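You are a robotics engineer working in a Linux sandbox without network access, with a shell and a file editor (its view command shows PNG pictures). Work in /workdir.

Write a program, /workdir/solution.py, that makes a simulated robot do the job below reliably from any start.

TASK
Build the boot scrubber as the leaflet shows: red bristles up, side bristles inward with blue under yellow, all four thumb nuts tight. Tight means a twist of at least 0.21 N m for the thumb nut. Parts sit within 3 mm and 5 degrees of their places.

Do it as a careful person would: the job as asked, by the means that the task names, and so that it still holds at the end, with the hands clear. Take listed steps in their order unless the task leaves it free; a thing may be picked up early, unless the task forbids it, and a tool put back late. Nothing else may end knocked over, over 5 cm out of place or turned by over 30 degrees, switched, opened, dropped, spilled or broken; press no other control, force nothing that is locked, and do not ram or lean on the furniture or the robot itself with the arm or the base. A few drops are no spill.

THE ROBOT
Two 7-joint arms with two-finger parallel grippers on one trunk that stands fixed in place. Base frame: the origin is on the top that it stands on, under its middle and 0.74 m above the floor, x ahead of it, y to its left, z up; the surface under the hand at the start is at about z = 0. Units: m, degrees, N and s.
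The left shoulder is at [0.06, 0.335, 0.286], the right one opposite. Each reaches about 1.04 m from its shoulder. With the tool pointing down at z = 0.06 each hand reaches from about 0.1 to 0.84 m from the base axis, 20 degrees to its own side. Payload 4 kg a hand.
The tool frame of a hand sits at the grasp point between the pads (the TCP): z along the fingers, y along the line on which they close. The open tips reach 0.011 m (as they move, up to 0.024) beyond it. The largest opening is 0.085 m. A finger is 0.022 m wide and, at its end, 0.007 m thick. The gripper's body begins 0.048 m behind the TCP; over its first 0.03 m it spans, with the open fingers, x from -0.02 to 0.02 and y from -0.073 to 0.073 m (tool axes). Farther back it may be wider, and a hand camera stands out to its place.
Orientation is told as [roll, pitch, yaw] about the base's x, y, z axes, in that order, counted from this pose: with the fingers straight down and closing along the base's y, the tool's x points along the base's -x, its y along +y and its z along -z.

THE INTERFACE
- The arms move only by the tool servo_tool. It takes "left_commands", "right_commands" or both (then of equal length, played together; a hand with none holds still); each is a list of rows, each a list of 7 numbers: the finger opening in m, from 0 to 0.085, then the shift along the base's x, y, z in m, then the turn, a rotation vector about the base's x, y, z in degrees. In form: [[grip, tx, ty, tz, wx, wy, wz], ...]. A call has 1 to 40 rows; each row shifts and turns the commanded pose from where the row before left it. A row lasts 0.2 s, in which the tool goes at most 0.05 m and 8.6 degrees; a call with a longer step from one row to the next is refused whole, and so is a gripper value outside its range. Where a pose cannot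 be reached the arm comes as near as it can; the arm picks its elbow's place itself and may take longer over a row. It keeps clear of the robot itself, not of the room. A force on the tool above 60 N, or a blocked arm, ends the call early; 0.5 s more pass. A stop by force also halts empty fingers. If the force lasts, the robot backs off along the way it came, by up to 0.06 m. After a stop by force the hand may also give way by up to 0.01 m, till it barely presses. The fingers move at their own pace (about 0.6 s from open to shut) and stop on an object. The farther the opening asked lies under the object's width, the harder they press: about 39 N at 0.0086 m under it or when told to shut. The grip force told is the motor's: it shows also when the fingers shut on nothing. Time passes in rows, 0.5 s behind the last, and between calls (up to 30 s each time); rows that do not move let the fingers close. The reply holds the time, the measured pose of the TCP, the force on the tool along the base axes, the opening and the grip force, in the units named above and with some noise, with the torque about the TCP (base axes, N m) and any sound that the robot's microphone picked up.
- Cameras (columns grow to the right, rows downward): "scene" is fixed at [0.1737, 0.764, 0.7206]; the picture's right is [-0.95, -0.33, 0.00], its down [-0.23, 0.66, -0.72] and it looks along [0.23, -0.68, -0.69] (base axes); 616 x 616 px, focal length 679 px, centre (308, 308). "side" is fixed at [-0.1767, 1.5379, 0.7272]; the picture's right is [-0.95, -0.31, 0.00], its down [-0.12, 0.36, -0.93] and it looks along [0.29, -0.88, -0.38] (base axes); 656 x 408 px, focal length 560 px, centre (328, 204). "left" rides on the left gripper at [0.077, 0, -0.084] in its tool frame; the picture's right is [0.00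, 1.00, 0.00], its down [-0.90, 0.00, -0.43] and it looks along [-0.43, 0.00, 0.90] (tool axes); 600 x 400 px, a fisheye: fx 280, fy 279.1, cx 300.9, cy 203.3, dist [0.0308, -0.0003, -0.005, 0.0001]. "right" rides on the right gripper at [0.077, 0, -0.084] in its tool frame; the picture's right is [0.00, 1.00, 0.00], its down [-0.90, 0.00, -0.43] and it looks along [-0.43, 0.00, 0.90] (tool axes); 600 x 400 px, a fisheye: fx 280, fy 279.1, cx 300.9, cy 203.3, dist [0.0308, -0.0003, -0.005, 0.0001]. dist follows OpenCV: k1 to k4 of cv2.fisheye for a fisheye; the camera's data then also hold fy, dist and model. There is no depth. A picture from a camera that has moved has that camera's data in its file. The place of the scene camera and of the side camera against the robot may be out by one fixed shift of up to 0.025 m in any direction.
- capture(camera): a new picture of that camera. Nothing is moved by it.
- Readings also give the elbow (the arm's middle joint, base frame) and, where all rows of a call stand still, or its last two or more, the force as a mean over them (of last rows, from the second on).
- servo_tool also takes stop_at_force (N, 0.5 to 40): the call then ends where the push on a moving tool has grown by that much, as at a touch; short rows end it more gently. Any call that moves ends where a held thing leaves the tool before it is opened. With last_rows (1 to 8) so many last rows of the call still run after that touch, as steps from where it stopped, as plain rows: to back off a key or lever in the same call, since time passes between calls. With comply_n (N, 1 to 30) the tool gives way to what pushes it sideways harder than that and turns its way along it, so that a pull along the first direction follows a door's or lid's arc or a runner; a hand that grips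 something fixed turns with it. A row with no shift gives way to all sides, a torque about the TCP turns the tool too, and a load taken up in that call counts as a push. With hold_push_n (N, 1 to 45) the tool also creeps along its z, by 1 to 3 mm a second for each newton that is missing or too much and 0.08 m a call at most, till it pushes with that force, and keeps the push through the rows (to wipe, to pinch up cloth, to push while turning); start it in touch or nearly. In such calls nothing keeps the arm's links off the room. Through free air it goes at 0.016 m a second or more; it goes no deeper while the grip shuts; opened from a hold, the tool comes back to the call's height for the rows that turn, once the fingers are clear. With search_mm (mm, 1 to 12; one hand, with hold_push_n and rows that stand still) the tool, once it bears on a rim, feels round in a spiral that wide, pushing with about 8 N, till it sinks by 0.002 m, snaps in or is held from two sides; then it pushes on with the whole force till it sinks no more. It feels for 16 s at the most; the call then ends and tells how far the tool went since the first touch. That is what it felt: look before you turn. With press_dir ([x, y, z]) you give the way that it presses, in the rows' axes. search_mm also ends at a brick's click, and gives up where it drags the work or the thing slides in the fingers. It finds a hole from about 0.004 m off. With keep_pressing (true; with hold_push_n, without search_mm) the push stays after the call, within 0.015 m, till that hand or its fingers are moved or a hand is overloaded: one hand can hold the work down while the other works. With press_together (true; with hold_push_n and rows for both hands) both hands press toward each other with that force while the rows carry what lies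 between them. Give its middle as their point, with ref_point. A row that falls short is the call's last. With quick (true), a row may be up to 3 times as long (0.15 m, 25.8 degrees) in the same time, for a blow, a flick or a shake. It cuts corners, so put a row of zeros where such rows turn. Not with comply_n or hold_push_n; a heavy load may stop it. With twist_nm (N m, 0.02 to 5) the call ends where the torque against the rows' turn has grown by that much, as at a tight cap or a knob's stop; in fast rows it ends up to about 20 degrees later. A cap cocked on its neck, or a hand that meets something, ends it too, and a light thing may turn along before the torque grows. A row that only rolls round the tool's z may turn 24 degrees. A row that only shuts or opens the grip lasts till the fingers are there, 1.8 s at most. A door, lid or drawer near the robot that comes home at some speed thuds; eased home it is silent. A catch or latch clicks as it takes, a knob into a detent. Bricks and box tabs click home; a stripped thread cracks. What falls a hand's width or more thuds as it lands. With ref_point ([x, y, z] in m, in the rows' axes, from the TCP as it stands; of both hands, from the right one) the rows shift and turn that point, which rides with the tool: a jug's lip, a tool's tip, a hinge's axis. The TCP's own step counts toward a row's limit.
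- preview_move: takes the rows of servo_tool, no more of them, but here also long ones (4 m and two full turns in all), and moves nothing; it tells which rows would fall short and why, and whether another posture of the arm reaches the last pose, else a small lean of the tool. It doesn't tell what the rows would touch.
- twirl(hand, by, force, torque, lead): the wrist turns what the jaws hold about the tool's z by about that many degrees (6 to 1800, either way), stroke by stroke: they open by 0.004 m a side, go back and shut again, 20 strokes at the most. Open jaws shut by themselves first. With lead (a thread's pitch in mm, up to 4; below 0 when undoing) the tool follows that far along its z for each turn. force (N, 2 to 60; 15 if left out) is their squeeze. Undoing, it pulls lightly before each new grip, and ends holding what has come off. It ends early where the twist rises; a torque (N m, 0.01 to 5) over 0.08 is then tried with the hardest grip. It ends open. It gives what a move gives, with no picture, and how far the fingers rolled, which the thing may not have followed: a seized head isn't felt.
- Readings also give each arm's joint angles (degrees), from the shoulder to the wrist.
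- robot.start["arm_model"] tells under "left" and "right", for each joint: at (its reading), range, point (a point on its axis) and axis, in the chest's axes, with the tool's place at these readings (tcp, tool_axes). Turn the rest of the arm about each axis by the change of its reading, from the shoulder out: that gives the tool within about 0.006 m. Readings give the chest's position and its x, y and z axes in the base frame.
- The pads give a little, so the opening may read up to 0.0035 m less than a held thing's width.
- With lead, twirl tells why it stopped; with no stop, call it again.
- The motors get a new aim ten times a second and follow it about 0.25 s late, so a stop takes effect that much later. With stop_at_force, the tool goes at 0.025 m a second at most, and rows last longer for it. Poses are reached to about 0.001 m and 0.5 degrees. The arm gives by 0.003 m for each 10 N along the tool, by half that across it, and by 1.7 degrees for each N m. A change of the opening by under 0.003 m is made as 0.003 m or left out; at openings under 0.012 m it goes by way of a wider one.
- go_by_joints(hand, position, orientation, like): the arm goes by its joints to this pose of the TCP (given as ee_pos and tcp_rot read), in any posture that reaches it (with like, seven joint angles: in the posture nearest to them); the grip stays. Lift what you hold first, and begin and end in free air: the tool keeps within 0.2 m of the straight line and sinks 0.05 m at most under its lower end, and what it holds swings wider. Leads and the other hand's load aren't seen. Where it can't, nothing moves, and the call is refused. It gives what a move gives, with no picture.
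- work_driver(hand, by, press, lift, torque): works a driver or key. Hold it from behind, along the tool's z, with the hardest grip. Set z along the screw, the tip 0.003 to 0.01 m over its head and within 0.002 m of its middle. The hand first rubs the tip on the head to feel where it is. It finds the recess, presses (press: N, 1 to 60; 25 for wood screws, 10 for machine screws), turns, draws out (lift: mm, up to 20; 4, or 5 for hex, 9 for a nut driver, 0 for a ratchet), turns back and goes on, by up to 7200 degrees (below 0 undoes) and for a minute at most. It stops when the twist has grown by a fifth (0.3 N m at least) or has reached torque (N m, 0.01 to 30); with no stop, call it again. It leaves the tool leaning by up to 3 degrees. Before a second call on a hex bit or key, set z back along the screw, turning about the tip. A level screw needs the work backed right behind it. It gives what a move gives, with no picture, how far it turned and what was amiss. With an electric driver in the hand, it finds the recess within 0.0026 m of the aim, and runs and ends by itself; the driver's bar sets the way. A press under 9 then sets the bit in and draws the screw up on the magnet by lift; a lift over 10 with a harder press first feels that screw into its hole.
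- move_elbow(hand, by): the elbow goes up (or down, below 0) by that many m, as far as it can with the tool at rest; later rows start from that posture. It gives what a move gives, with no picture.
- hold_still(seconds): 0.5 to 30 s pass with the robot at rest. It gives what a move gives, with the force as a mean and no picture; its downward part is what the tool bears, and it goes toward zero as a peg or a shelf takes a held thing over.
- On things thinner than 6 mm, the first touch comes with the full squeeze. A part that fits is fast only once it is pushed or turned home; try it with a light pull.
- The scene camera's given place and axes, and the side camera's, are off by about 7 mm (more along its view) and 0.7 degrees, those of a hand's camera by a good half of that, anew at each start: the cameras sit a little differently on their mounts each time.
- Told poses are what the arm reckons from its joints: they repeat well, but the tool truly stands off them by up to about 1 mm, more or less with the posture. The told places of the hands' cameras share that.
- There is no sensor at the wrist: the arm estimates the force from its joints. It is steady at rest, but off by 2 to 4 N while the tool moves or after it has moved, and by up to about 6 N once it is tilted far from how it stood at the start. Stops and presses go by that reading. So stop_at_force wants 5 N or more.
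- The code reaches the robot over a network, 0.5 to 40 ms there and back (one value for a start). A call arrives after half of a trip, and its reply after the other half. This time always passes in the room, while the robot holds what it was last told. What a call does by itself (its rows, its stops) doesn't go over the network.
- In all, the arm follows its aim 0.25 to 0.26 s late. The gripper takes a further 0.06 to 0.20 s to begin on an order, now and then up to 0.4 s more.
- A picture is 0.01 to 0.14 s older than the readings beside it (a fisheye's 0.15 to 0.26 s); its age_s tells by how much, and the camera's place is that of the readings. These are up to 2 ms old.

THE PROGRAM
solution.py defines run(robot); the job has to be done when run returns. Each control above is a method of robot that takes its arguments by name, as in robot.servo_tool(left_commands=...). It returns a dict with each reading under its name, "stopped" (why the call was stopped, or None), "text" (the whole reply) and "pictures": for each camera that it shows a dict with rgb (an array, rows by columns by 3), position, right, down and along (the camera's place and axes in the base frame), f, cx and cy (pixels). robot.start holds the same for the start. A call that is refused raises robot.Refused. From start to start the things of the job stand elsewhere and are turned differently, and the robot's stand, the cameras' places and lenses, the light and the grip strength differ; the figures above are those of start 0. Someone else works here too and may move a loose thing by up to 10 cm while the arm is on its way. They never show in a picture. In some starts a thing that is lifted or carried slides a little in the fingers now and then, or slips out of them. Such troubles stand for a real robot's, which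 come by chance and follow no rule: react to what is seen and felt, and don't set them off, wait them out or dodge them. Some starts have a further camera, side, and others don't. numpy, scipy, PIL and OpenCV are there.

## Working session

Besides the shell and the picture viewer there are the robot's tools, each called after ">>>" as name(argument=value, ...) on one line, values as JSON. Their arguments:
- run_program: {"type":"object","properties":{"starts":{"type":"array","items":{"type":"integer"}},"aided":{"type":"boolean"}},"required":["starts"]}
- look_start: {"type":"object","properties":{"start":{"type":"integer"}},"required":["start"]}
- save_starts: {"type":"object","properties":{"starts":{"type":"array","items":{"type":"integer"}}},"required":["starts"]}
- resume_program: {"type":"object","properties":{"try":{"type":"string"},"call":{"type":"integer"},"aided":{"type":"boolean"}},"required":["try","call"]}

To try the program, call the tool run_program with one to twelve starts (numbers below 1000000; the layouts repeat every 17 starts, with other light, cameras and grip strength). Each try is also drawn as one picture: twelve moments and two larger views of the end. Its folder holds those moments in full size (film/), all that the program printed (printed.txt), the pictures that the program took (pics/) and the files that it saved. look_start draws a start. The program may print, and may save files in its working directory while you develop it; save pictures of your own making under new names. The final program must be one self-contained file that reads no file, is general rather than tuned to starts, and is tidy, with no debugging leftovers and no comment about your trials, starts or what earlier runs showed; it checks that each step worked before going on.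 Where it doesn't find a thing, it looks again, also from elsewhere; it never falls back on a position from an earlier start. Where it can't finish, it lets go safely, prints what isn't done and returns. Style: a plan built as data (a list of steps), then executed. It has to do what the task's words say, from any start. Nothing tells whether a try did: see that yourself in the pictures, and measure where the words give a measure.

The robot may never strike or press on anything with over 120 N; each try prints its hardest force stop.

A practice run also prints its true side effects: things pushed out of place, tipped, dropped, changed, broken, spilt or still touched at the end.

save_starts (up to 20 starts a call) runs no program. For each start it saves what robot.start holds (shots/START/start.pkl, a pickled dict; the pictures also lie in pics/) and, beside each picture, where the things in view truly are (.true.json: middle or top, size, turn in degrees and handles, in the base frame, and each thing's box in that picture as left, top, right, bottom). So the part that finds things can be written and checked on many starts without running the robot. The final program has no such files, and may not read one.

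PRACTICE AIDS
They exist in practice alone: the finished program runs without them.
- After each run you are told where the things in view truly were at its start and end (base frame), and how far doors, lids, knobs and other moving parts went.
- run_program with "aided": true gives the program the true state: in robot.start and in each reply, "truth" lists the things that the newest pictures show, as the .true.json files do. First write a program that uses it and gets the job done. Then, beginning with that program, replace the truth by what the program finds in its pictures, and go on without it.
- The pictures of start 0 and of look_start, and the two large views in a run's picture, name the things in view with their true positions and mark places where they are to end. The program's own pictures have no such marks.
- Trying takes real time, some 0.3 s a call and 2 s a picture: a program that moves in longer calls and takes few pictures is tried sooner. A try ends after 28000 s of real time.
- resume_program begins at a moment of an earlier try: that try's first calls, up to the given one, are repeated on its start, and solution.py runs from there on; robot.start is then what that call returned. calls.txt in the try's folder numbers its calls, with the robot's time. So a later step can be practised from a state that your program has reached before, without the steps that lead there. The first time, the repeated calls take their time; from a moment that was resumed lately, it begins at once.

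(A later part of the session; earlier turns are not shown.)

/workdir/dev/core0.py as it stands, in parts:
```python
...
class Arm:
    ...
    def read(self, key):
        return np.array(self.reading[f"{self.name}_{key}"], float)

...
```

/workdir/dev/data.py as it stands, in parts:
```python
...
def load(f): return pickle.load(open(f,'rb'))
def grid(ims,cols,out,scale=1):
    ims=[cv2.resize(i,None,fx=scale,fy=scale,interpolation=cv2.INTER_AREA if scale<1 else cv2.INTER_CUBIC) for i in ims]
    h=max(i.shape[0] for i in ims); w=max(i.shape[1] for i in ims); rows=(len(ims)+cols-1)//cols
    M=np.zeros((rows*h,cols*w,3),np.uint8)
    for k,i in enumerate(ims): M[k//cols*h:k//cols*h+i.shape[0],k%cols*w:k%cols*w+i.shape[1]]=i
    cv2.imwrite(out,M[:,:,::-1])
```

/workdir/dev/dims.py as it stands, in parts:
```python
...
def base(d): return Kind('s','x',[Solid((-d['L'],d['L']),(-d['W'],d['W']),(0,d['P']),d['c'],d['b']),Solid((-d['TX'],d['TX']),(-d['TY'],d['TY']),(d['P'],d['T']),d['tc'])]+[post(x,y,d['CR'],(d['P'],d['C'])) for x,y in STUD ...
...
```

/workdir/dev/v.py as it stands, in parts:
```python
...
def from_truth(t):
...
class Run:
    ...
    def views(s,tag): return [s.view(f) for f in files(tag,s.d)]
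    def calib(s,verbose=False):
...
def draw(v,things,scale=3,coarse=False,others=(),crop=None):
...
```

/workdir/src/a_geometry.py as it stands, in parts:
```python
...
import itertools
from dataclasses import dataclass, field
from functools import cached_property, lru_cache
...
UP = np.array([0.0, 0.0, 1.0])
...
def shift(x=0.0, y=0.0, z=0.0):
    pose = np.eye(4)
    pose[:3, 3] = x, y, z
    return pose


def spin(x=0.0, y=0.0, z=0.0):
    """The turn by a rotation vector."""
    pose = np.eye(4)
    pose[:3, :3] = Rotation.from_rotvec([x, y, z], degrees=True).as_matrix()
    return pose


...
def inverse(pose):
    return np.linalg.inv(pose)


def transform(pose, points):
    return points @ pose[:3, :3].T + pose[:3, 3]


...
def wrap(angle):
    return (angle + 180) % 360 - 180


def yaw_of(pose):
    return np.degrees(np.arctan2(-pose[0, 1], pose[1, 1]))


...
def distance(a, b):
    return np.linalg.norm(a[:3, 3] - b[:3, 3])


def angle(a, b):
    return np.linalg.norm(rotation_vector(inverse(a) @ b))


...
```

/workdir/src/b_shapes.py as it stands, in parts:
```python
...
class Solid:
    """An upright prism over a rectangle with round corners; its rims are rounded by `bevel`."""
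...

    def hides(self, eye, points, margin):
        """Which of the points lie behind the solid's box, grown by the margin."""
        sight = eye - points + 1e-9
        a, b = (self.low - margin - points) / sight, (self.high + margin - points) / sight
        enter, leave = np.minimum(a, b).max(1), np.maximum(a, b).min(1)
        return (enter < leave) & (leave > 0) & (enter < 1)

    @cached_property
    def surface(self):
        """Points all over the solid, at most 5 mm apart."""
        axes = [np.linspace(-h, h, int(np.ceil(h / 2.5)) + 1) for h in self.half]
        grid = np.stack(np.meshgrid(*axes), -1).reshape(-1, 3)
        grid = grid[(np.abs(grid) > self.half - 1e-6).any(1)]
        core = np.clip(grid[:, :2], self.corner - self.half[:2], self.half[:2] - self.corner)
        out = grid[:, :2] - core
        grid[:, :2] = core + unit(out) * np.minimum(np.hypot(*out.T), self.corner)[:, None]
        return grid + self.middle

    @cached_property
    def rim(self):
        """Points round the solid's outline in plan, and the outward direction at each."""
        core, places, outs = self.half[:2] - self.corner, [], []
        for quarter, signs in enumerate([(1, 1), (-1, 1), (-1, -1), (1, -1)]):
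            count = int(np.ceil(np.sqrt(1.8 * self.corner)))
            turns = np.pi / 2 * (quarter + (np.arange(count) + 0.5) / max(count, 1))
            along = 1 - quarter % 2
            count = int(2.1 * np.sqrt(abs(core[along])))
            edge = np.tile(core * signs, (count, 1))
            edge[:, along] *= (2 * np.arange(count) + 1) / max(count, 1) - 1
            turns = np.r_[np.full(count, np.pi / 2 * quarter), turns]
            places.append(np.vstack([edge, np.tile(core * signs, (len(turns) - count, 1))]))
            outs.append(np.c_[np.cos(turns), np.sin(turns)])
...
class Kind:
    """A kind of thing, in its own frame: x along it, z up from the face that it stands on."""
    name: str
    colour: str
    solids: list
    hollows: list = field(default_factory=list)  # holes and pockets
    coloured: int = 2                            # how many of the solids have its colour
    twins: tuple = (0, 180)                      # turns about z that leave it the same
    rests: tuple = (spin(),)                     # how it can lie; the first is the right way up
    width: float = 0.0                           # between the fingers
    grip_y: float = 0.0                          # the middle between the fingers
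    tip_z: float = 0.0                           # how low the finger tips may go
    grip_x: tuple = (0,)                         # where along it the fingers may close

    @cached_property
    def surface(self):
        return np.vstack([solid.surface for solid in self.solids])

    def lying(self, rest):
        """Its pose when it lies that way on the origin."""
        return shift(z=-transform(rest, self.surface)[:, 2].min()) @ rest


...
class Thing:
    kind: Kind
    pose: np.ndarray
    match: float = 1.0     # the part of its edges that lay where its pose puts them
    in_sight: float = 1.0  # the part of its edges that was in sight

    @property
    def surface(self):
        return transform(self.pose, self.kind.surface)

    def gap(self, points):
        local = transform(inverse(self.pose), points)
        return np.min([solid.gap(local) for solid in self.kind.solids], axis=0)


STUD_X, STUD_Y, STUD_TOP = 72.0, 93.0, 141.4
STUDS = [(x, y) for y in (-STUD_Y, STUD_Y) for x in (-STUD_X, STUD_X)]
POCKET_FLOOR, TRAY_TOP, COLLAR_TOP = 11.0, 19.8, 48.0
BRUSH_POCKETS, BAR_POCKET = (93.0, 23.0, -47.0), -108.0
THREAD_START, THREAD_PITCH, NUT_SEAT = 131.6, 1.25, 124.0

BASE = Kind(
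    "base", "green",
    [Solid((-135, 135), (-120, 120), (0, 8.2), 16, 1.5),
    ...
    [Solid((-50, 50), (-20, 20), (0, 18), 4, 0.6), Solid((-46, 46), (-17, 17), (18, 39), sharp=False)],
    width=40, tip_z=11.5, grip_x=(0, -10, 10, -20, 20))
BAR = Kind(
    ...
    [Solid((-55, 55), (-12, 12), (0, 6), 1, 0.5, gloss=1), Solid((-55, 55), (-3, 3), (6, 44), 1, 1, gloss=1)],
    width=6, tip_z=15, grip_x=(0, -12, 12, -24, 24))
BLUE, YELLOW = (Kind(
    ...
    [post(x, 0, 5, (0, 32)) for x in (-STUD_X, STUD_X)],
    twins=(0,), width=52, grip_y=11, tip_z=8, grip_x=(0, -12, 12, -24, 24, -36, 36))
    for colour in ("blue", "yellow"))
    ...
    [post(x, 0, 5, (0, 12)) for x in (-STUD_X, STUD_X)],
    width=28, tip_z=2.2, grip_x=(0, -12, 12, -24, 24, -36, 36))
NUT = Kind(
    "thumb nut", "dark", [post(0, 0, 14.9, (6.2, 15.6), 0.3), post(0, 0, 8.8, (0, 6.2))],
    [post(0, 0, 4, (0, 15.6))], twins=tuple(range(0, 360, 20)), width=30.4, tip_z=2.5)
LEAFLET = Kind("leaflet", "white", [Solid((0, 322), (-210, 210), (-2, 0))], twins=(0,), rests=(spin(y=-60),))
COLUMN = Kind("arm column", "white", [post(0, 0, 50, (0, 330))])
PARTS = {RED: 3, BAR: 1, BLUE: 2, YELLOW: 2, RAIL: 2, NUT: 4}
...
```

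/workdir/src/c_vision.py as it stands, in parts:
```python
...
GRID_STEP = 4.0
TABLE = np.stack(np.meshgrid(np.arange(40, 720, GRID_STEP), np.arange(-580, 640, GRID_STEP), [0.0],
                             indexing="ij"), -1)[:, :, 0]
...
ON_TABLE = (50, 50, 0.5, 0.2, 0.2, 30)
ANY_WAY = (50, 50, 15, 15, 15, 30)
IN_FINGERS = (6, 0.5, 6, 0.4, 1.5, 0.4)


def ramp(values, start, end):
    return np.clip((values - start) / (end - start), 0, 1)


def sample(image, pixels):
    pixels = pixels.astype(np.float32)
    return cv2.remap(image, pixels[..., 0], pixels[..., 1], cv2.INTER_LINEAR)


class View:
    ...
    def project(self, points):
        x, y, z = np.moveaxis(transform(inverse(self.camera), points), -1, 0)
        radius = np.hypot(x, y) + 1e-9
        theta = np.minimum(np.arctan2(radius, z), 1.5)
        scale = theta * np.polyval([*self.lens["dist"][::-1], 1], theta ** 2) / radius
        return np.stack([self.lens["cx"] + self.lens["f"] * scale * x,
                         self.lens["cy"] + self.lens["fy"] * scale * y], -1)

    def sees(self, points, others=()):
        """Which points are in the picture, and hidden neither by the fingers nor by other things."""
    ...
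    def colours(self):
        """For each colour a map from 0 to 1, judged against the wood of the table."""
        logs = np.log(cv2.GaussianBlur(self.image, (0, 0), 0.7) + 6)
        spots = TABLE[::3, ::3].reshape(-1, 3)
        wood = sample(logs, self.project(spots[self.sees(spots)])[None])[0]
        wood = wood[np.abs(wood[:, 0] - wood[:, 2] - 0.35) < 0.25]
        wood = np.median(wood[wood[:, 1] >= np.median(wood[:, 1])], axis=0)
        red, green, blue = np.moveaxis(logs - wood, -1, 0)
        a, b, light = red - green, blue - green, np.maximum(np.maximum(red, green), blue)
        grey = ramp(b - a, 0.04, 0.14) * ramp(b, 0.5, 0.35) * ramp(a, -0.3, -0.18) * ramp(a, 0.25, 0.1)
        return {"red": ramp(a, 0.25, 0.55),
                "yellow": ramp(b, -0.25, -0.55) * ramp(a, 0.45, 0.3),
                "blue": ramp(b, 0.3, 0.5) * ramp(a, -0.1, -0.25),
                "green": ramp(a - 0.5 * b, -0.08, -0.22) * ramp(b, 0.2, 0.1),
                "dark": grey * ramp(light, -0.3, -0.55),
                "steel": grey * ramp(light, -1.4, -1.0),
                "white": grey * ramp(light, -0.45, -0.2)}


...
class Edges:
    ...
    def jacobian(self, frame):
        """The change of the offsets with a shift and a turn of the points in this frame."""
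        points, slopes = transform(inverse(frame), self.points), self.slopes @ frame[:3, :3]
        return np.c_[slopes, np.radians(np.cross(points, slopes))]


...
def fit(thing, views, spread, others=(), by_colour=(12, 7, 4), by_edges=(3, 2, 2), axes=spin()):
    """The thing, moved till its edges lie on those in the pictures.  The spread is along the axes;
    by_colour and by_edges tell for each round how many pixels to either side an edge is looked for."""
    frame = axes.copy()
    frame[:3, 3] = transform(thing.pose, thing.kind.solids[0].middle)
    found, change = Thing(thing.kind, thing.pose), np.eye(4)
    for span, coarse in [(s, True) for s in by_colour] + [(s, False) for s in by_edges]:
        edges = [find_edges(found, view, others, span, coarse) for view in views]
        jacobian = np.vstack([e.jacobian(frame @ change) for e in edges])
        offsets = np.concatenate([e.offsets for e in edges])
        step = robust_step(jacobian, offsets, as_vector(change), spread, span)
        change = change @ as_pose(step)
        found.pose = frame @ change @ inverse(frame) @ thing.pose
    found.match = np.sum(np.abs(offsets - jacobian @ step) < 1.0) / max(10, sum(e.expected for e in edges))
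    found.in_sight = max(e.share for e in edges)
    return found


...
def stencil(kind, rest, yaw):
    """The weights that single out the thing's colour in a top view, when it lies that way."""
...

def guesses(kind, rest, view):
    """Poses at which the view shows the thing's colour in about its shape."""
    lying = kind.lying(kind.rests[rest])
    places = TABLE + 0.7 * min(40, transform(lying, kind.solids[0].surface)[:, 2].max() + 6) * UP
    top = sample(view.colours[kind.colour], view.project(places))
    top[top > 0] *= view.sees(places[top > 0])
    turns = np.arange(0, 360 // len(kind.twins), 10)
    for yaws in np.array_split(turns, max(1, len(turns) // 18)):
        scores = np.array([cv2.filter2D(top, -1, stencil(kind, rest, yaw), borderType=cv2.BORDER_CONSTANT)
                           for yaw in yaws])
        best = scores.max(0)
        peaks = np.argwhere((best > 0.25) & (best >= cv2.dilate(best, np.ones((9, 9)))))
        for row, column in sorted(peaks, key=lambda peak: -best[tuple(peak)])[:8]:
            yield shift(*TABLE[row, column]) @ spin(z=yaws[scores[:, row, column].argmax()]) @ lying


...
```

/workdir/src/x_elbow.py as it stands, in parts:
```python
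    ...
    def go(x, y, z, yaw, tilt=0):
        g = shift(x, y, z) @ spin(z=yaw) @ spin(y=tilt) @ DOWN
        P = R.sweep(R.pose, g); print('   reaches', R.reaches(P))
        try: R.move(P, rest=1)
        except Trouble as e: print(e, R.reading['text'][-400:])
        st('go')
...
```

```bash
cd /workdir; grep -n twirl runs/006_start0/calls.txt | cut -c1-200; grep "^twirl" runs/006_start0/printed.txt | cut -c1-200; cat runs/008_start0/solution.py | tail -50 | cut -c1-220; head -30 runs/008_start0/log.txt | cut -c1-170
```

```text
112:112 193.8 s twirl
114:114 253.3 s twirl
116:116 324.0 s twirl
    def send(s,rows,**k):
        for i in range(0,len(rows),40):
            s.last=s.robot.servo_tool(**{s.hand+'_commands':rows[i:i+40]},**k)
        return s.last
    def go(s,p=None,r=None,g=None,step=0.045,n=None,settle=0,**k):
        rows=s.rows(p,r,g,step,n=n); rows+= [[s.g,0,0,0,0,0,0]]*settle
        o=s.send(rows,**k); s.show(); return o
    def sync(s):
        s.p=np.array(s.last[s.hand+'_ee_pos']); s.r=rpy(s.last[s.hand+'_tcp_rot'])
    def show(s,tag=''):
        o=s.last;h=s.hand
        print(tag,h,'t',o['t'],'cmd',np.round(s.p,4),'pos',o[h+'_ee_pos'],o[h+'_tcp_rot'],'F',o[h+'_ft_force'],'T',o[h+'_wrist_torque'],'w',o[h+'_grip_width'],o[h+'_grip_force'],'stop',o['stopped'],flush=True)
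    def snap(s,name):
        o=s.robot.capture(camera=s.hand)
        pickle.dump(o,open(name+'.pkl','wb'))
        cv2.imwrite(name+'.png',o['pictures'][s.hand]['rgb'][:,:,::-1])
        return o
import sys
def quiet():
    sys.stdout=open('log.txt','w')
def goto(A,p,yaw=None,tilt=0,g=None,settle=0,**k):
    if not hasattr(A,'yaw'): A.yaw=0
    yaw=A.yaw if yaw is None else yaw
    n=int(np.ceil(abs(yaw-A.yaw)/90)) or 1; p0=A.p.copy(); y0=A.yaw; rows=[]
    for i in range(1,n+1): rows+=A.rows(p0+(np.array(p)-p0)*i/n,[0,tilt,y0+(yaw-y0)*i/n],g)
    A.yaw=yaw; A.send(rows+[[A.g,0,0,0,0,0,0]]*settle,**k); A.show(); print('   ',A.last[A.hand+'_joint angles'],A.last[A.hand+'_elbow'])
def shot(A,name):
    o=A.snap(name); o['reading']=A.last; pickle.dump(o,open(name+'.pkl','wb'))
def run(robot):
    quiet()
    import time
    R=Arm(robot,'right'); t0=time.time()
    def st(tag,o):
        R.last=o; n=[t for t in o['truth'] if 'nut' in t['name'] and t['centre'][2]>0.1]; b=[t for t in o['truth'] if 'base' in t['name']]
        print(tag,int(time.time()-t0),o['t'],o['right_ee_pos'][2],o['right_tcp_rot'],o['right_joint angles'][6],o['right_elbow'][2],'F',o['right_ft_force'],'Tz',o['right_wrist_torque'][2],o['right_grip_width'],[(t['centr
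    def rows(g,a,n): return [[g,0,0,0,0,0,a/n]]*n
    def S(r,**k): return robot.servo_tool(right_commands=r,**k)
    robot.capture(camera='right')
    st('a',S(rows(0,-140,6),twist_nm=0.4))
    for i in range(9):
        z=0.1584-0.00125*(140+i*280)/360-0.0005; R.sync()
        st('back',S(rows(0.04,0,1)+rows(0.04,280,12)+[[0.04,0,0,z-R.p[2],0,0,0]]+rows(0,0,1)))
        o=S(rows(0,-280,12),twist_nm=0.4); st('turn',o)
        if o['stopped']: break
    st('hold',robot.hold_still(seconds=0.5))
    st('open',S(rows(0.04,0,1)+rows(0.04,60,3)))
    st('close',S(rows(0,0,3)))
    for i in range(22):
        st('step',S(rows(0,-1 if i<6 else -3,1)+rows(0,0,2)))
    st('open',S(rows(0.04,0,3)))
a 13 134.0 0.1581 [0.1, 0.0, 39.2] -160.7 0.656 F [-1.1, -2.4, -4.5] Tz 0.07 0.03 [(0.139, 144.0), (0.071, -90.0)]  
back 24 140.4 0.1577 [-0.3, -0.1, -40.5] 26.1 0.5901 F [-1.2, -1.7, 2.2] Tz -0.09 0.0307 [(0.139, 144.0), (0.071, -90.0)]  
turn 51 145.1 0.1571 [0.0, -0.2, 39.4] -143.1 0.592 F [-1.6, -4.4, 0.0] Tz 0.03 0.0307 [(0.138, -135.0), (0.071, -90.0)]  
back 60 150.7 0.1571 [-0.2, -0.3, -40.4] 28.8 0.6041 F [0.5, -1.7, 0.2] Tz 0.05 0.0307 [(0.138, -135.0), (0.071, -90.0)]  
turn 80 154.7 0.1564 [0.0, -0.3, 39.4] -143.9 0.5969 F [-1.5, 1.2, -0.8] Tz 0.09 0.0307 [(0.137, -56.0), (0.071, -90.0)]  
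back 88 160.1 0.1562 [0.0, -0.1, -40.3] 22.2 0.5691 F [-1.3, -1.3, -0.9] Tz 0.07 0.03 [(0.137, -56.0), (0.071, -90.0)]  
turn 110 164.1 0.1554 [0.1, -0.4, 39.3] -143.3 0.594 F [-3.5, -3.1, 0.4] Tz -0.07 0.03 [(0.136, 24.0), (0.071, -90.0)]  
back 120 170.0 0.1558 [-0.3, -0.2, -40.4] 22.7 0.571 F [-1.7, -2.0, 1.2] Tz 0.01 0.0307 [(0.136, 24.0), (0.071, -90.0)]  
turn 142 174.1 0.1547 [0.1, -0.1, 39.5] -143.0 0.5928 F [-2.5, 0.5, 0.0] Tz -0.11 0.0307 [(0.135, 104.0), (0.071, -90.0)]  
back 151 179.5 0.1541 [-0.3, 0.0, -40.4] 28.0 0.5992 F [-1.9, -2.3, 0.1] Tz -0.01 0.0307 [(0.135, 104.0), (0.071, -90.0)]  
turn 172 183.6 0.1535 [0.1, -0.1, 39.5] -143.7 0.596 F [-3.4, 2.6, 2.0] Tz 0.12 0.0307 [(0.134, -176.0), (0.071, -90.0)]  
back 184 189.1 0.1534 [-0.3, -0.3, -40.4] 26.1 0.5921 F [-0.9, -2.9, 0.5] Tz -0.07 0.03 [(0.134, -176.0), (0.071, -90.0)]  
turn 206 193.2 0.1526 [0.1, -0.2, 39.4] -143.4 0.595 F [-2.4, 0.2, 0.4] Tz 0.02 0.03 [(0.133, -96.0), (0.071, -90.0)]  
back 216 198.8 0.1522 [-0.1, -0.2, -40.3] 26.5 0.5929 F [-0.1, -0.1, 1.2] Tz 0.08 0.0307 [(0.133, -96.0), (0.071, -90.0)]  
turn 236 202.8 0.1512 [0.1, -0.4, 39.7] -142.5 0.5931 F [-1.4, 0.9, -0.9] Tz -0.12 0.0307 [(0.132, -15.0), (0.071, -90.0)]  
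back 245 208.2 0.1517 [-0.1, 0.1, -40.3] 24.4 0.581 F [-2.0, -2.1, 1.1] Tz 0.09 0.0307 [(0.132, -15.0), (0.071, -90.0)]  
turn 253 210.1 0.1511 [-0.2, -0.2, -135.1] -21.9 0.6882 F [-0.4, -0.9, 0.5] Tz -0.35 0.0307 [(0.132, -101.0), (0.071, -90.0)] stopped in row 5 ( 
hold 255 211.1 0.1511 [-0.2, -0.2, -134.8] -21.7 0.6882 F [0.6, -0.5, -0.1] Tz -0.43 0.0307 [(0.132, -101.0), (0.071, -90.0)]  
open 258 212.8 0.1514 [0.0, -0.1, -74.6] 10.3 0.6549 F [-0.6, -2.0, -1.4] Tz -0.02 0.0395 [(0.132, -101.0), (0.071, -90.0)]  
close 260 214.1 0.1514 [-0.2, -0.2, -74.5] 10.5 0.6548 F [-2.6, -1.3, -0.1] Tz -0.02 0.0307 [(0.132, -101.0), (0.071, -90.0)]  
step 264 215.2 0.1513 [-0.3, -0.2, -75.4] 9.9 0.6548 F [-3.0, -1.8, 0.4] Tz 0.11 0.0307 [(0.132, -101.0), (0.071, -90.0)]  
step 268 216.5 0.1513 [-0.4, -0.2, -76.2] 9.4 0.6561 F [-2.3, -0.8, 0.1] Tz 0.05 0.0307 [(0.132, -101.0), (0.071, -90.0)]  
step 271 217.7 0.1513 [-0.6, -0.2, -77.6] 8.6 0.6561 F [-3.3, -1.5, -0.6] Tz -0.11 0.0307 [(0.132, -102.0), (0.071, -90.0)]  
step 274 218.8 0.1513 [-0.5, -0.2, -78.4] 7.9 0.657 F [-4.6, -0.9, 0.4] Tz 0.11 0.0307 [(0.132, -102.0), (0.071, -90.0)]  
step 277 219.9 0.1513 [-0.4, -0.2, -79.6] 7.0 0.6581 F [-4.4, -1.8, 1.6] Tz 0.14 0.0307 [(0.132, -102.0), (0.071, -90.0)]  
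step 280 221.0 0.1513 [-0.5, -0.3, -80.5] 6.3 0.658 F [-3.2, -3.0, 0.7] Tz 0.01 0.0305 [(0.132, -102.0), (0.071, -90.0)]  
step 283 222.2 0.1513 [-0.4, -0.4, -83.6] 3.8 0.6591 F [-3.7, -0.5, -0.6] Tz 0.08 0.0305 [(0.132, -102.0), (0.071, -90.0)]  
step 287 223.3 0.1512 [-0.2, -0.3, -86.4] 1.6 0.6611 F [-4.1, -1.4, 0.5] Tz 0.29 0.03 [(0.132, -102.0), (0.071, -90.0)]  
step 291 224.4 0.1512 [-0.3, -0.4, -89.1] -0.4 0.6622 F [-2.7, -1.8, 0.6] Tz 0.33 0.03 [(0.132, -104.0), (0.071, -90.0)]  
step 294 225.5 0.1512 [-0.4, -0.4, -92.2] -2.6 0.6629 F [-3.3, -0.5, 0.7] Tz 0.06 0.03 [(0.132, -106.0), (0.071, -90.0)]  
```

```bash
cd /workdir; cp -r src src_v0; python3 - <<'E'
import re
p='src/b_shapes.py'; s=open(p).read()
s=s.replace('''    tip_z: float = 0.0                           # how low the finger tips may go
''','''    tip_z: tuple = ()                            # how low the finger tips go, by preference
''')
s=s.replace('''    def lying(self, rest):
        """Its pose when it lies that way on the origin."""
        return shift(z=-transform(rest, self.surface)[:, 2].min()) @ rest
''','''    @cached_property
    def core(self):
        """Some points within its coloured solids."""
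        points = np.vstack([s.middle + 0.8 * (s.surface - s.middle) for s in self.solids[:self.coloured]])
        return points[::1 + len(points) // 300]

    def lying(self, rest):
        """Its pose when it lies that way on the origin."""
        return shift(z=-transform(rest, self.surface)[:, 2].min()) @ rest

    def carrying(self, part, pose):
        """This kind with a part on it, at a pose that is square with its own frame."""
        added = [Solid(*transform(pose, np.array([s.low, s.high])).T, s.corner, sharp=False)
                 for s in part.solids]
        hollows = [h for h in self.hollows if added[0].gap(h.middle[None])[0] > 0]
        return replace(self, solids=self.solids + added, hollows=hollows)
''')
s=s.replace('''    match: float = 1.0     # the part of its edges that lay where its pose puts them
    in_sight: float = 1.0  # the part of its edges that was in sight

    @property
    def surface(self):
        return transform(self.pose, self.kind.surface)

    def gap(self, points):
        local = transform(inverse(self.pose), points)
        return np.min([solid.gap(local) for solid in self.kind.solids], axis=0)
''','''    match: float = 1.0  # the part of its edges that lay where its pose puts them
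    shown: int = 0      # how many views should show it
    support: int = 0    # how many of those agree with its pose

    @property
    def surface(self):
        return transform(self.pose, self.kind.surface)

    def gap(self, points):
        local = transform(inverse(self.pose), points)
        solid = np.min([solid.gap(local) for solid in self.kind.solids], axis=0)
        return np.max([solid] + [-hollow.gap(local) for hollow in self.kind.hollows], axis=0)

    def overlaps(self, other):
        return np.mean(other.gap(transform(self.pose, self.kind.core)) < 0) > 0.1

    def misfit(self, pose):
        """By how many mm and degrees it is off this pose, whichever way round it may go."""
        return distance(self.pose, pose), min(angle(self.pose @ spin(z=t), pose) for t in self.kind.twins)
''')
s=s.replace('tip_z=11.5,','tip_z=(11.5,),').replace('tip_z=15,','tip_z=(15, 26),').replace('tip_z=8,','tip_z=(8, 17),').replace('tip_z=2.2,','tip_z=(2.2, 5),').replace('tip_z=2.5)','tip_z=(2.5, 6))')
s=s.replace('''COLUMN = Kind(''','''WALL = Kind("wall", "white", [Solid((0, 0.1), (-600, 600), (0, 360))])
COLUMN = Kind(''')
open(p,'w').write(s)
p='src/a_geometry.py'; s=open(p).read()
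s=s.replace('from dataclasses import dataclass, field','from dataclasses import dataclass, field, replace')
open(p,'w').write(s)
p='src/c_vision.py'; s=open(p).read()
s=s.replace('''ANY_WAY = (50, 50, 15, 15, 15, 30)
''','''ANY_WAY = (50, 50, 15, 15, 15, 30)
IN_PLACE = (4, 4, 0.2, 0.1, 0.1, 3)
''')
s=s.replace('''    @cached_property
    def colours(self):''','''    def overlooks(self, pose):
        """Whether the camera is above this place, rather than far to one side of it."""
        x, y, z = (self.camera - pose)[:3, 3]
        return np.hypot(x, y) < 1.3 * z

    @cached_property
    def colours(self):''')
s=s.replace('''    found.match = np.sum(np.abs(offsets - jacobian @ step) < 1.0) / max(10, sum(e.expected for e in edges))
    found.in_sight = max(e.share for e in edges)
    return found
''','''    hits = np.array([np.sum(np.abs(e.offsets - e.jacobian(frame @ change) @ step) < 1.0) for e in edges])
    expected, shown = np.array([e.expected for e in edges]), np.array([e.share > 0.35 for e in edges])
    found.match = hits.sum() / max(10, expected.sum())
    found.shown, found.support = shown.sum(), np.sum(shown & (hits > 0.5 * expected))
    return found


def refit(thing, views, spread, others=(), axes=spin()):
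    """The better of two fits: one is led by the colour first, the other by the edges alone."""
    return max(fit(thing, views, spread, others, (), (6, 4, 3, 2, 2), axes),
               fit(thing, views, spread, others, axes=axes), key=lambda found: found.match)
''')
i=s.index('def guesses(')
s=s[:i]+'''def guesses(kind, rest, view, level=0.0):
    """Poses at which the view shows the thing's colour in about its shape, were it at that level."""
    lying = shift(z=level) @ kind.lying(kind.rests[rest])
    places = TABLE + min(level + 28, transform(lying, kind.core)[:, 2].max()) * UP
    top = sample(view.colours[kind.colour], view.project(places))
    top[top > 0] *= view.sees(places[top > 0])
    turns = np.arange(0, 360 // len(kind.twins), 10)
    for yaws in np.array_split(turns, max(1, len(turns) // 18)):
        scores = np.array([cv2.filter2D(top, -1, stencil(kind, rest, yaw), borderType=cv2.BORDER_CONSTANT)
                           for yaw in yaws])
        best = scores.max(0)
        peaks = np.argwhere((best > 0.25) & (best >= cv2.dilate(best, np.ones((9, 9)))))
        for row, column in sorted(peaks, key=lambda peak: -best[tuple(peak)])[:8]:
            yield shift(*TABLE[row, column]) @ spin(z=yaws[scores[:, row, column].argmax()]) @ lying


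def colour_share(thing, views, others=()):
    """How much of what the views show of the thing has its colour."""
    points, shares = transform(thing.pose, thing.kind.core), [[0.0]]
    for view in views:
        seen = view.sees(points, others)
        shares.append(sample(view.colours[thing.kind.colour], view.project(points)[None])[0, seen])
    return np.concatenate(shares).mean()


def recognise(kind, views, others):
    """Things of this kind that lie flat on the table and that two views agree on, the best first."""
    found = []
    for view in views:
        for guess in guesses(kind, 0, view):
            near = [v for v in views if v.overlooks(guess)]
            if len(near) < 2 or any(Thing(kind, guess).overlaps(other) for other in others):
                continue
            thing = refit(Thing(kind, guess), near, ON_TABLE, others)
            thing.colour = colour_share(thing, near, others)
            found.append(thing)
    return sorted(found, key=lambda thing: -thing.match)


'''
open(p,'w').write(s)
E
cat > dev/t2.py <<'E'
from dev.v import *
import sys
for d in RUNS[int(sys.argv[1])::2]:
    r=Run(d).calib(); V=r.views('base'); S=r.views('side')
    s=d.split('start')[1]; st=pickle.load(open(f'shots/{s}/start.pkl','rb'))
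    import json
    T=[t for f in glob.glob(f'shots/{s}/**/*.true.json',recursive=True) for t in (lambda x:x['things'] if isinstance(x,dict) else x)(json.load(open(f))) if t['name']=='leaflet']
    L=from_truth(T[0]); t0=time.time()
    out=[]
    for v in V[:4]:
        for g in guesses(LEAFLET,0,v):
            f=fit(Thing(LEAFLET,g),V[:4],ON_TABLE,[r.base['right']],by_colour=(24,12,7,4)); out.append((round(f.match,2),round(float(colour_share(f,V[:4])),2),np.round((f.pose-L.pose)[:2,3]).astype(int).tolist(),round(wrap(yaw_of(f.pose)-yaw_of(L.pose)))))
    f=fit(L,V[:4],ON_TABLE,[r.base['right']]); 
    print(d[-7:],'%.1fs'%(time.time()-t0),len(out),'| true: %.2f'%f.match,np.round((f.pose-L.pose)[:2,3]),sorted(out,reverse=True)[:3])
    if s=='4': grid([draw(v,[f],1,others=[r.base['right']]) for v in V[:4]+S[:2]],3,'dev/a.png',0.85)
E
python3 -m dev.t2 0 > /tmp/o0 & python3 -m dev.t2 1 > /tmp/o1; wait; cat /tmp/o0 /tmp/o1 | sed 's/np.float64//g'
```

```text
_start1 6.8s 62 | true: 1.00 [ 3. -1.] [((1.0), 0.74, [1, -56], 0), ((0.99), 0.76, [1, -44], 0), ((0.99), 0.75, [1, -48], 0)]
_start4 4.9s 40 | true: 1.00 [ 2. -4.] [((1.0), 0.34, [2, -3], 0), ((0.87), 0.34, [0, -46], 0), ((0.87), 0.33, [0, -38], 0)]
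_start6 5.8s 63 | true: 0.99 [2. 2.] [((0.99), 0.71, [2, 2], -1), ((0.99), 0.71, [2, 2], -1), ((0.99), 0.71, [2, 2], -1)]
_start8 4.2s 48 | true: 0.97 [4. 2.] [((0.98), 0.71, [3, 2], 0), ((0.98), 0.71, [3, 2], 0), ((0.98), 0.71, [3, 2], 0)]
start10 6.0s 62 | true: 0.93 [3. 3.] [((0.93), 0.72, [3, 3], 0), ((0.93), 0.72, [3, 3], 0), ((0.93), 0.72, [3, 3], 0)]
start12 4.4s 48 | true: 0.95 [ 3. -1.] [((0.97), 0.67, [3, -1], 0), ((0.97), 0.67, [3, -1], 0), ((0.97), 0.67, [3, -1], 0)]
start14 5.8s 64 | true: 0.81 [ 1. -6.] [((0.94), 0.69, [0, -6], 0), ((0.87), 0.71, [1, -60], 0), ((0.87), 0.71, [1, -60], 0)]
_start2 7.2s 63 | true: 0.94 [3. 3.] [((0.85), 0.68, [133, 30], 179), ((0.68), 0.5, [5, -16], 180), ((0.58), 0.71, [-459, 651], 35)]
_start5 4.6s 43 | true: 0.98 [ 4. -3.] [((1.0), 0.7, [4, -8], 0), ((0.98), 0.69, [3, -3], 0), ((0.98), 0.69, [3, -3], 0)]
_start7 2.0s 12 | true: 0.99 [4. 1.] [((0.58), 0.95, [-427, -598], 154), ((0.48), 0.94, [-423, -589], 154), ((0.39), 0.41, [-360, -462], 154)]
_start9 7.7s 64 | true: 1.00 [2. 2.] [((0.86), 0.6, [0, -46], -1), ((0.82), 0.57, [0, -68], -1), ((0.81), 0.57, [0, -67], -1)]
start11 4.4s 32 | true: 0.96 [5. 4.] [((0.96), 0.41, [5, 3], 0), ((0.96), 0.41, [4, 3], 0), ((0.96), 0.41, [4, 3], 0)]
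start13 4.8s 38 | true: 0.99 [3. 0.] [((0.89), 0.19, [5, -6], -180), ((0.89), 0.19, [5, -8], 180), ((0.88), 0.26, [2, -64], 0)]
start15 5.7s 43 | true: 0.99 [2. 0.] [((1.0), 0.69, [2, 3], 0), ((1.0), 0.68, [1, -9], 0), ((0.99), 0.69, [1, -5], 0)]
```

View /workdir/dev/a.png

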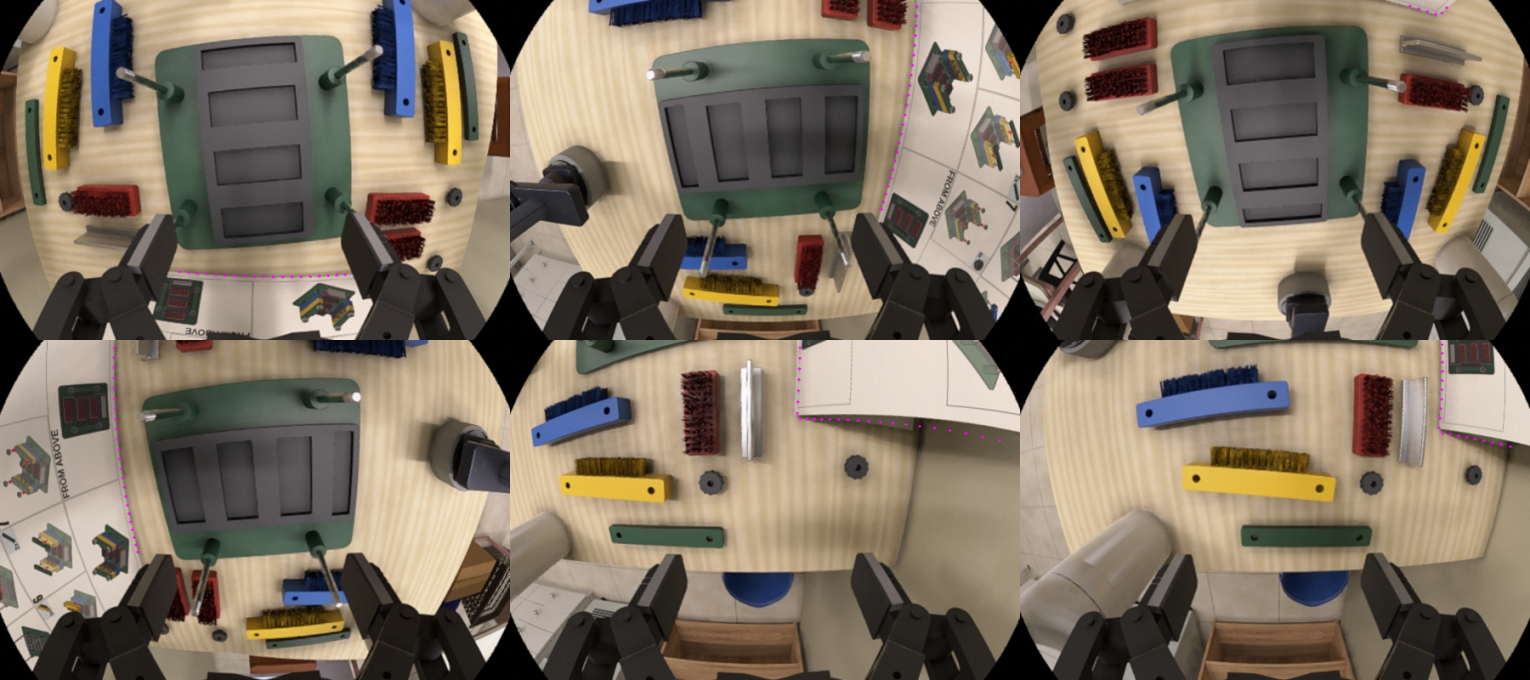

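```bash
cd /workdir; cat > dev/t3.py <<'E'
from dev.v import *
import json
def leaf(d):
    s=d.split('start')[1]
    T=[t for f in glob.glob(f'shots/{s}/**/*.true.json',recursive=True) for t in (lambda x:x['things'] if isinstance(x,dict) else x)(json.load(open(f))) if t['name']=='leaflet']
    return from_truth(T[0])
if __name__=='__main__':
  for d in RUNS:
    r=Run(d); L=leaf(d); o=''
    for v in r.views('base')[1::4]+r.views('side')[::2]:
        logs=np.log(cv2.GaussianBlur(v.image,(0,0),0.7)+6); spots=TABLE[::3,::3].reshape(-1,3)
        wood=sample(logs,v.project(spots[v.sees(spots)])[None])[0]; wood=wood[np.abs(wood[:,0]-wood[:,2]-.35)<.25]; wood=np.median(wood[wood[:,1]>=np.median(wood[:,1])],axis=0)
        P=transform(L.pose,np.array([[x,y,0.] for x in (5,10,15) for y in range(-200,200,5)])); Q=P-[30,0,0]; Q[:,2]=0
        def m(P):
            P=P[v.sees(P)]
            if not len(P): return np.zeros(2)
            c=sample(logs,v.project(P)[None])[0]-wood; c=np.median(c,axis=0); return np.array([c[2]-c[0],c.max()])
        o+=f' | {m(P)} {m(Q)[0]:.2f}'
    print(d[-7:],o)
E
python3 -m dev.t3
```

```text
_start1  | [ 0.15 -0.04] -0.05 | [0.13 0.02] -0.05 | [0.15 0.14] -0.03 | [0.15 0.04] -0.10
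_start2  | [ 0.14 -0.1 ] -0.04 | [ 0.12 -0.16] -0.04 | [0.17 0.17] 0.01 | [ 0.11 -0.04] -0.03
_start4  | [ 0.02 -0.18] -0.13 | [ 0.07 -0.2 ] -0.10 | [0.15 0.13] 0.00 | [ 0.11 -0.  ] -0.10
_start5  | [ 0.14 -0.09] -0.05 | [ 0.14 -0.03] -0.04 | [0.17 0.18] -0.02 | [ 0.13 -0.13] -0.60
_start6  | [ 0.15 -0.01] -0.02 | [ 0.07 -0.22] -0.03 | [0.17 0.16] 0.03 | [ 0.04 -0.03] -0.01
_start7  | [ 0.05 -0.1 ] -0.14 | [ 0.14 -0.09] -0.02 | [0.14 0.1 ] -0.05 | [0.13 0.04] 0.02
_start8  | [0.15 0.04] -0.04 | [ 0.03 -0.12] -0.17 | [0.17 0.11] 0.03 | [0.14 0.07] -0.04
_start9  | [0.1 0. ] -0.08 | [ 0.13 -0.08] -0.03 | [0.15 0.19] -0.02 | [0.14 0.05] -0.04
start10  | [ 0.13 -0.05] -0.06 | [ 0.14 -0.02] -0.03 | [0.17 0.05] 0.01 | [0. 0.] 0.00
start11  | [ 0.08 -0.1 ] -0.12 | [ 0.07 -0.07] -0.05 | [0.14 0.06] -0.06 | [0.15 0.09] -0.07
start12  | [ 0.15 -0.08] -0.05 | [ 0.13 -0.11] -0.01 | [0.16 0.06] 0.11 | [ 0.05 -0.18] -0.26
start13  | [ 0.05 -0.12] -0.13 | [ 0.07 -0.13] -0.13 | [0.16 0.06] -0.02 | [0.14 0.14] -0.02
start14  | [ 0.15 -0.03] -0.03 | [ 0.15 -0.11] -0.02 | [0.18 0.24] -0.01 | [0.15 0.19] -0.02
start15  | [ 0.14 -0.11] -0.05 | [ 0.15 -0.07] -0.02 | [0.14 0.06] -0.03 | [0.15 0.06] 0.01
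```

```bash
cd /workdir; python3 - <<'E'
p='src/c_vision.py'; s=open(p).read()
s=s.replace('''                "white": grey * ramp(light, -0.45, -0.2)}''','''                "white": ramp(b - a, -0.15, 0.15)}''')
s+='''def find_leaflet(views, base):
    """The leaflet stands behind the base, with its foot where the wood gives way to paper."""
    seen = np.array([v.sees(TABLE.reshape(-1, 3), [base]).reshape(TABLE.shape[:2]) for v in views])
    paper = np.array([sample(v.colours["white"], v.project(TABLE)) - 0.5 for v in views])
    paper = (seen * paper).sum(0) / np.maximum(seen.sum(0), 1)
    weights = np.zeros((9, int(2 * LEAFLET.solids[0].half[1] / GRID_STEP) + 20))
    weights[:4, 10:-10], weights[5:], weights[5:, 10:-10] = -1, -1, 1
    scores = cv2.filter2D(paper, -1, weights, borderType=cv2.BORDER_CONSTANT)
    scores[TABLE[..., 0] < base.surface[:, 0].max() - 10] = -np.inf
    guess = shift(*TABLE.reshape(-1, 3)[scores.argmax()]) @ LEAFLET.rests[0]
    return max((fit(Thing(LEAFLET, shift(y=y) @ guess), views, ON_TABLE, [base], (), (8, 5, 3, 2))
                for y in range(-30, 31, 10)), key=lambda found: found.match)


'''
open(p,'w').write(s)
E
cat > dev/t2.py <<'E'
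from dev.v import *
from dev.t3 import leaf
import sys
for d in RUNS[int(sys.argv[1])::2]:
    r=Run(d).calib(); V=r.views('base'); S=r.views('side'); L=leaf(d); t0=time.time(); B=r.base['right']
    f=find_leaflet(V+S,B)
    print(d[-7:],'%.1fs'%(time.time()-t0),'%.2f'%f.match,f.shown,f.support,np.round((f.pose-L.pose)[:2,3]),round(wrap(yaw_of(f.pose)-yaw_of(L.pose))),end=' | ')
    T={}
    for v in S+V:
        for t in v.truth: T[(t.kind.name,tuple(t.t['centre']))]=t
    out=[]
    for k in PARTS:
      for vs in (S[:2]+V[1:3],S[2:]+V[5:7]):
        acc=[]
        for t in recognise(k,vs,[B,f]):
            if any(t.overlaps(a) for a in acc): continue
            e=min(t.misfit(u.pose) for u in T.values() if u.kind is k)
            out.append((k.name,d[-7:],e[0],e[1],t.match,t.shown,t.support,t.colour))
            if t.match>.55 and t.support>1: acc.append(t)
    print('%.1fs'%(time.time()-t0),flush=True)
    pickle.dump(out,open(f'/tmp/rec_{d[-2:]}.pkl','wb'))
E
cat > dev/t4.py <<'E'
import glob,pickle,numpy as np
R=sum([pickle.load(open(f,'rb')) for f in glob.glob('/tmp/rec_*.pkl')],[])
for k in sorted({r[0] for r in R}):
    G=np.array([r[2:] for r in R if r[0]==k and r[2]<5 and (r[3]<4 or 'nut' in k) and r[6]>1]); B=[r for r in R if r[0]==k and not (r[2]<5 and (r[3]<4 or 'nut' in k)) and r[6]>1]
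    print(k,len(G),'e',np.percentile(G[:,0],[50,100]).round(1),'m',np.percentile(G[:,2],[0,5,50]).round(2),'c',np.percentile(G[:,5],[0,5,50]).round(2),'bad',len(B),[(r[1][-2:],int(r[2]),int(r[3]),float(round(r[4],2)),int(r[5]),int(r[6]),float(round(r[7],2))) for r in sorted(B,key=lambda r:-r[4])[:5]])
E
python3 -m dev.t2 0 > /tmp/o0 & python3 -m dev.t2 1 > /tmp/o1; wait; cat /tmp/o0 /tmp/o1; python3 dev/t4.py
```

```text
_start1 2.0s 0.80 0 0 [3. 3.] 0 | 30.9s
_start4 2.1s 0.79 0 0 [3. 2.] 0 | 30.5s
_start6 2.2s 0.70 0 0 [ 2. -7.] -1 | 30.6s
_start8 1.9s 0.76 0 0 [ 4. -1.] 0 | 29.5s
start10 2.0s 0.76 0 0 [ 3. -6.] 0 | 30.1s
start12 1.9s 0.81 0 0 [ 4. -1.] 0 | 32.1s
start14 2.1s 0.78 0 0 [1. 0.] 0 | 35.2s
_start2 2.3s 0.73 0 0 [ 2. -1.] -1 | 35.0s
_start5 1.9s 0.82 0 0 [  4. -11.] 1 | 33.1s
_start7 2.2s 0.82 0 0 [4. 0.] 0 | 32.7s
_start9 2.2s 0.73 0 0 [ 4. -0.] 0 | 28.3s
start11 2.3s 0.81 0 0 [ 5. 10.] 0 | 28.0s
start13 2.0s 0.86 0 0 [ 4. -0.] 0 | 25.9s
start15 2.2s 0.81 0 0 [ 3. -0.] 0 | 29.9s
blue brush 29 e [0.8 1.4] m [0.77 0.78 0.97] c [0.94 0.95 0.98] bad 0 []
mud bar 14 e [1.2 2. ] m [0.64 0.65 0.75] c [0.64 0.65 0.68] bad 16 [('t5', 389, 4, 0.62, 2, 2, 0.85), ('13', 369, 47, 0.59, 2, 2, 0.97), ('t2', 71, 5, 0.58, 3, 3, 0.93), ('12', 361, 10, 0.57, 3, 2, 0.89), ('14', 404, 84, 0.57, 3, 3, 0.87)]
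rail 28 e [0.9 1.4] m [0.64 0.78 0.95] c [0.84 0.88 0.92] bad 0 []
red brush 74 e [0.9 2.3] m [0.65 0.69 0.92] c [0.87 0.88 0.97] bad 0 []
thumb nut 56 e [0.8 1.9] m [0.72 0.77 0.88] c [0.87 0.89 0.96] bad 1 [('12', 240, 2, 0.6, 2, 2, 0.25)]
yellow brush 28 e [0.9 1.8] m [0.79 0.82 0.98] c [0.98 0.98 1.  ] bad 0 []
```

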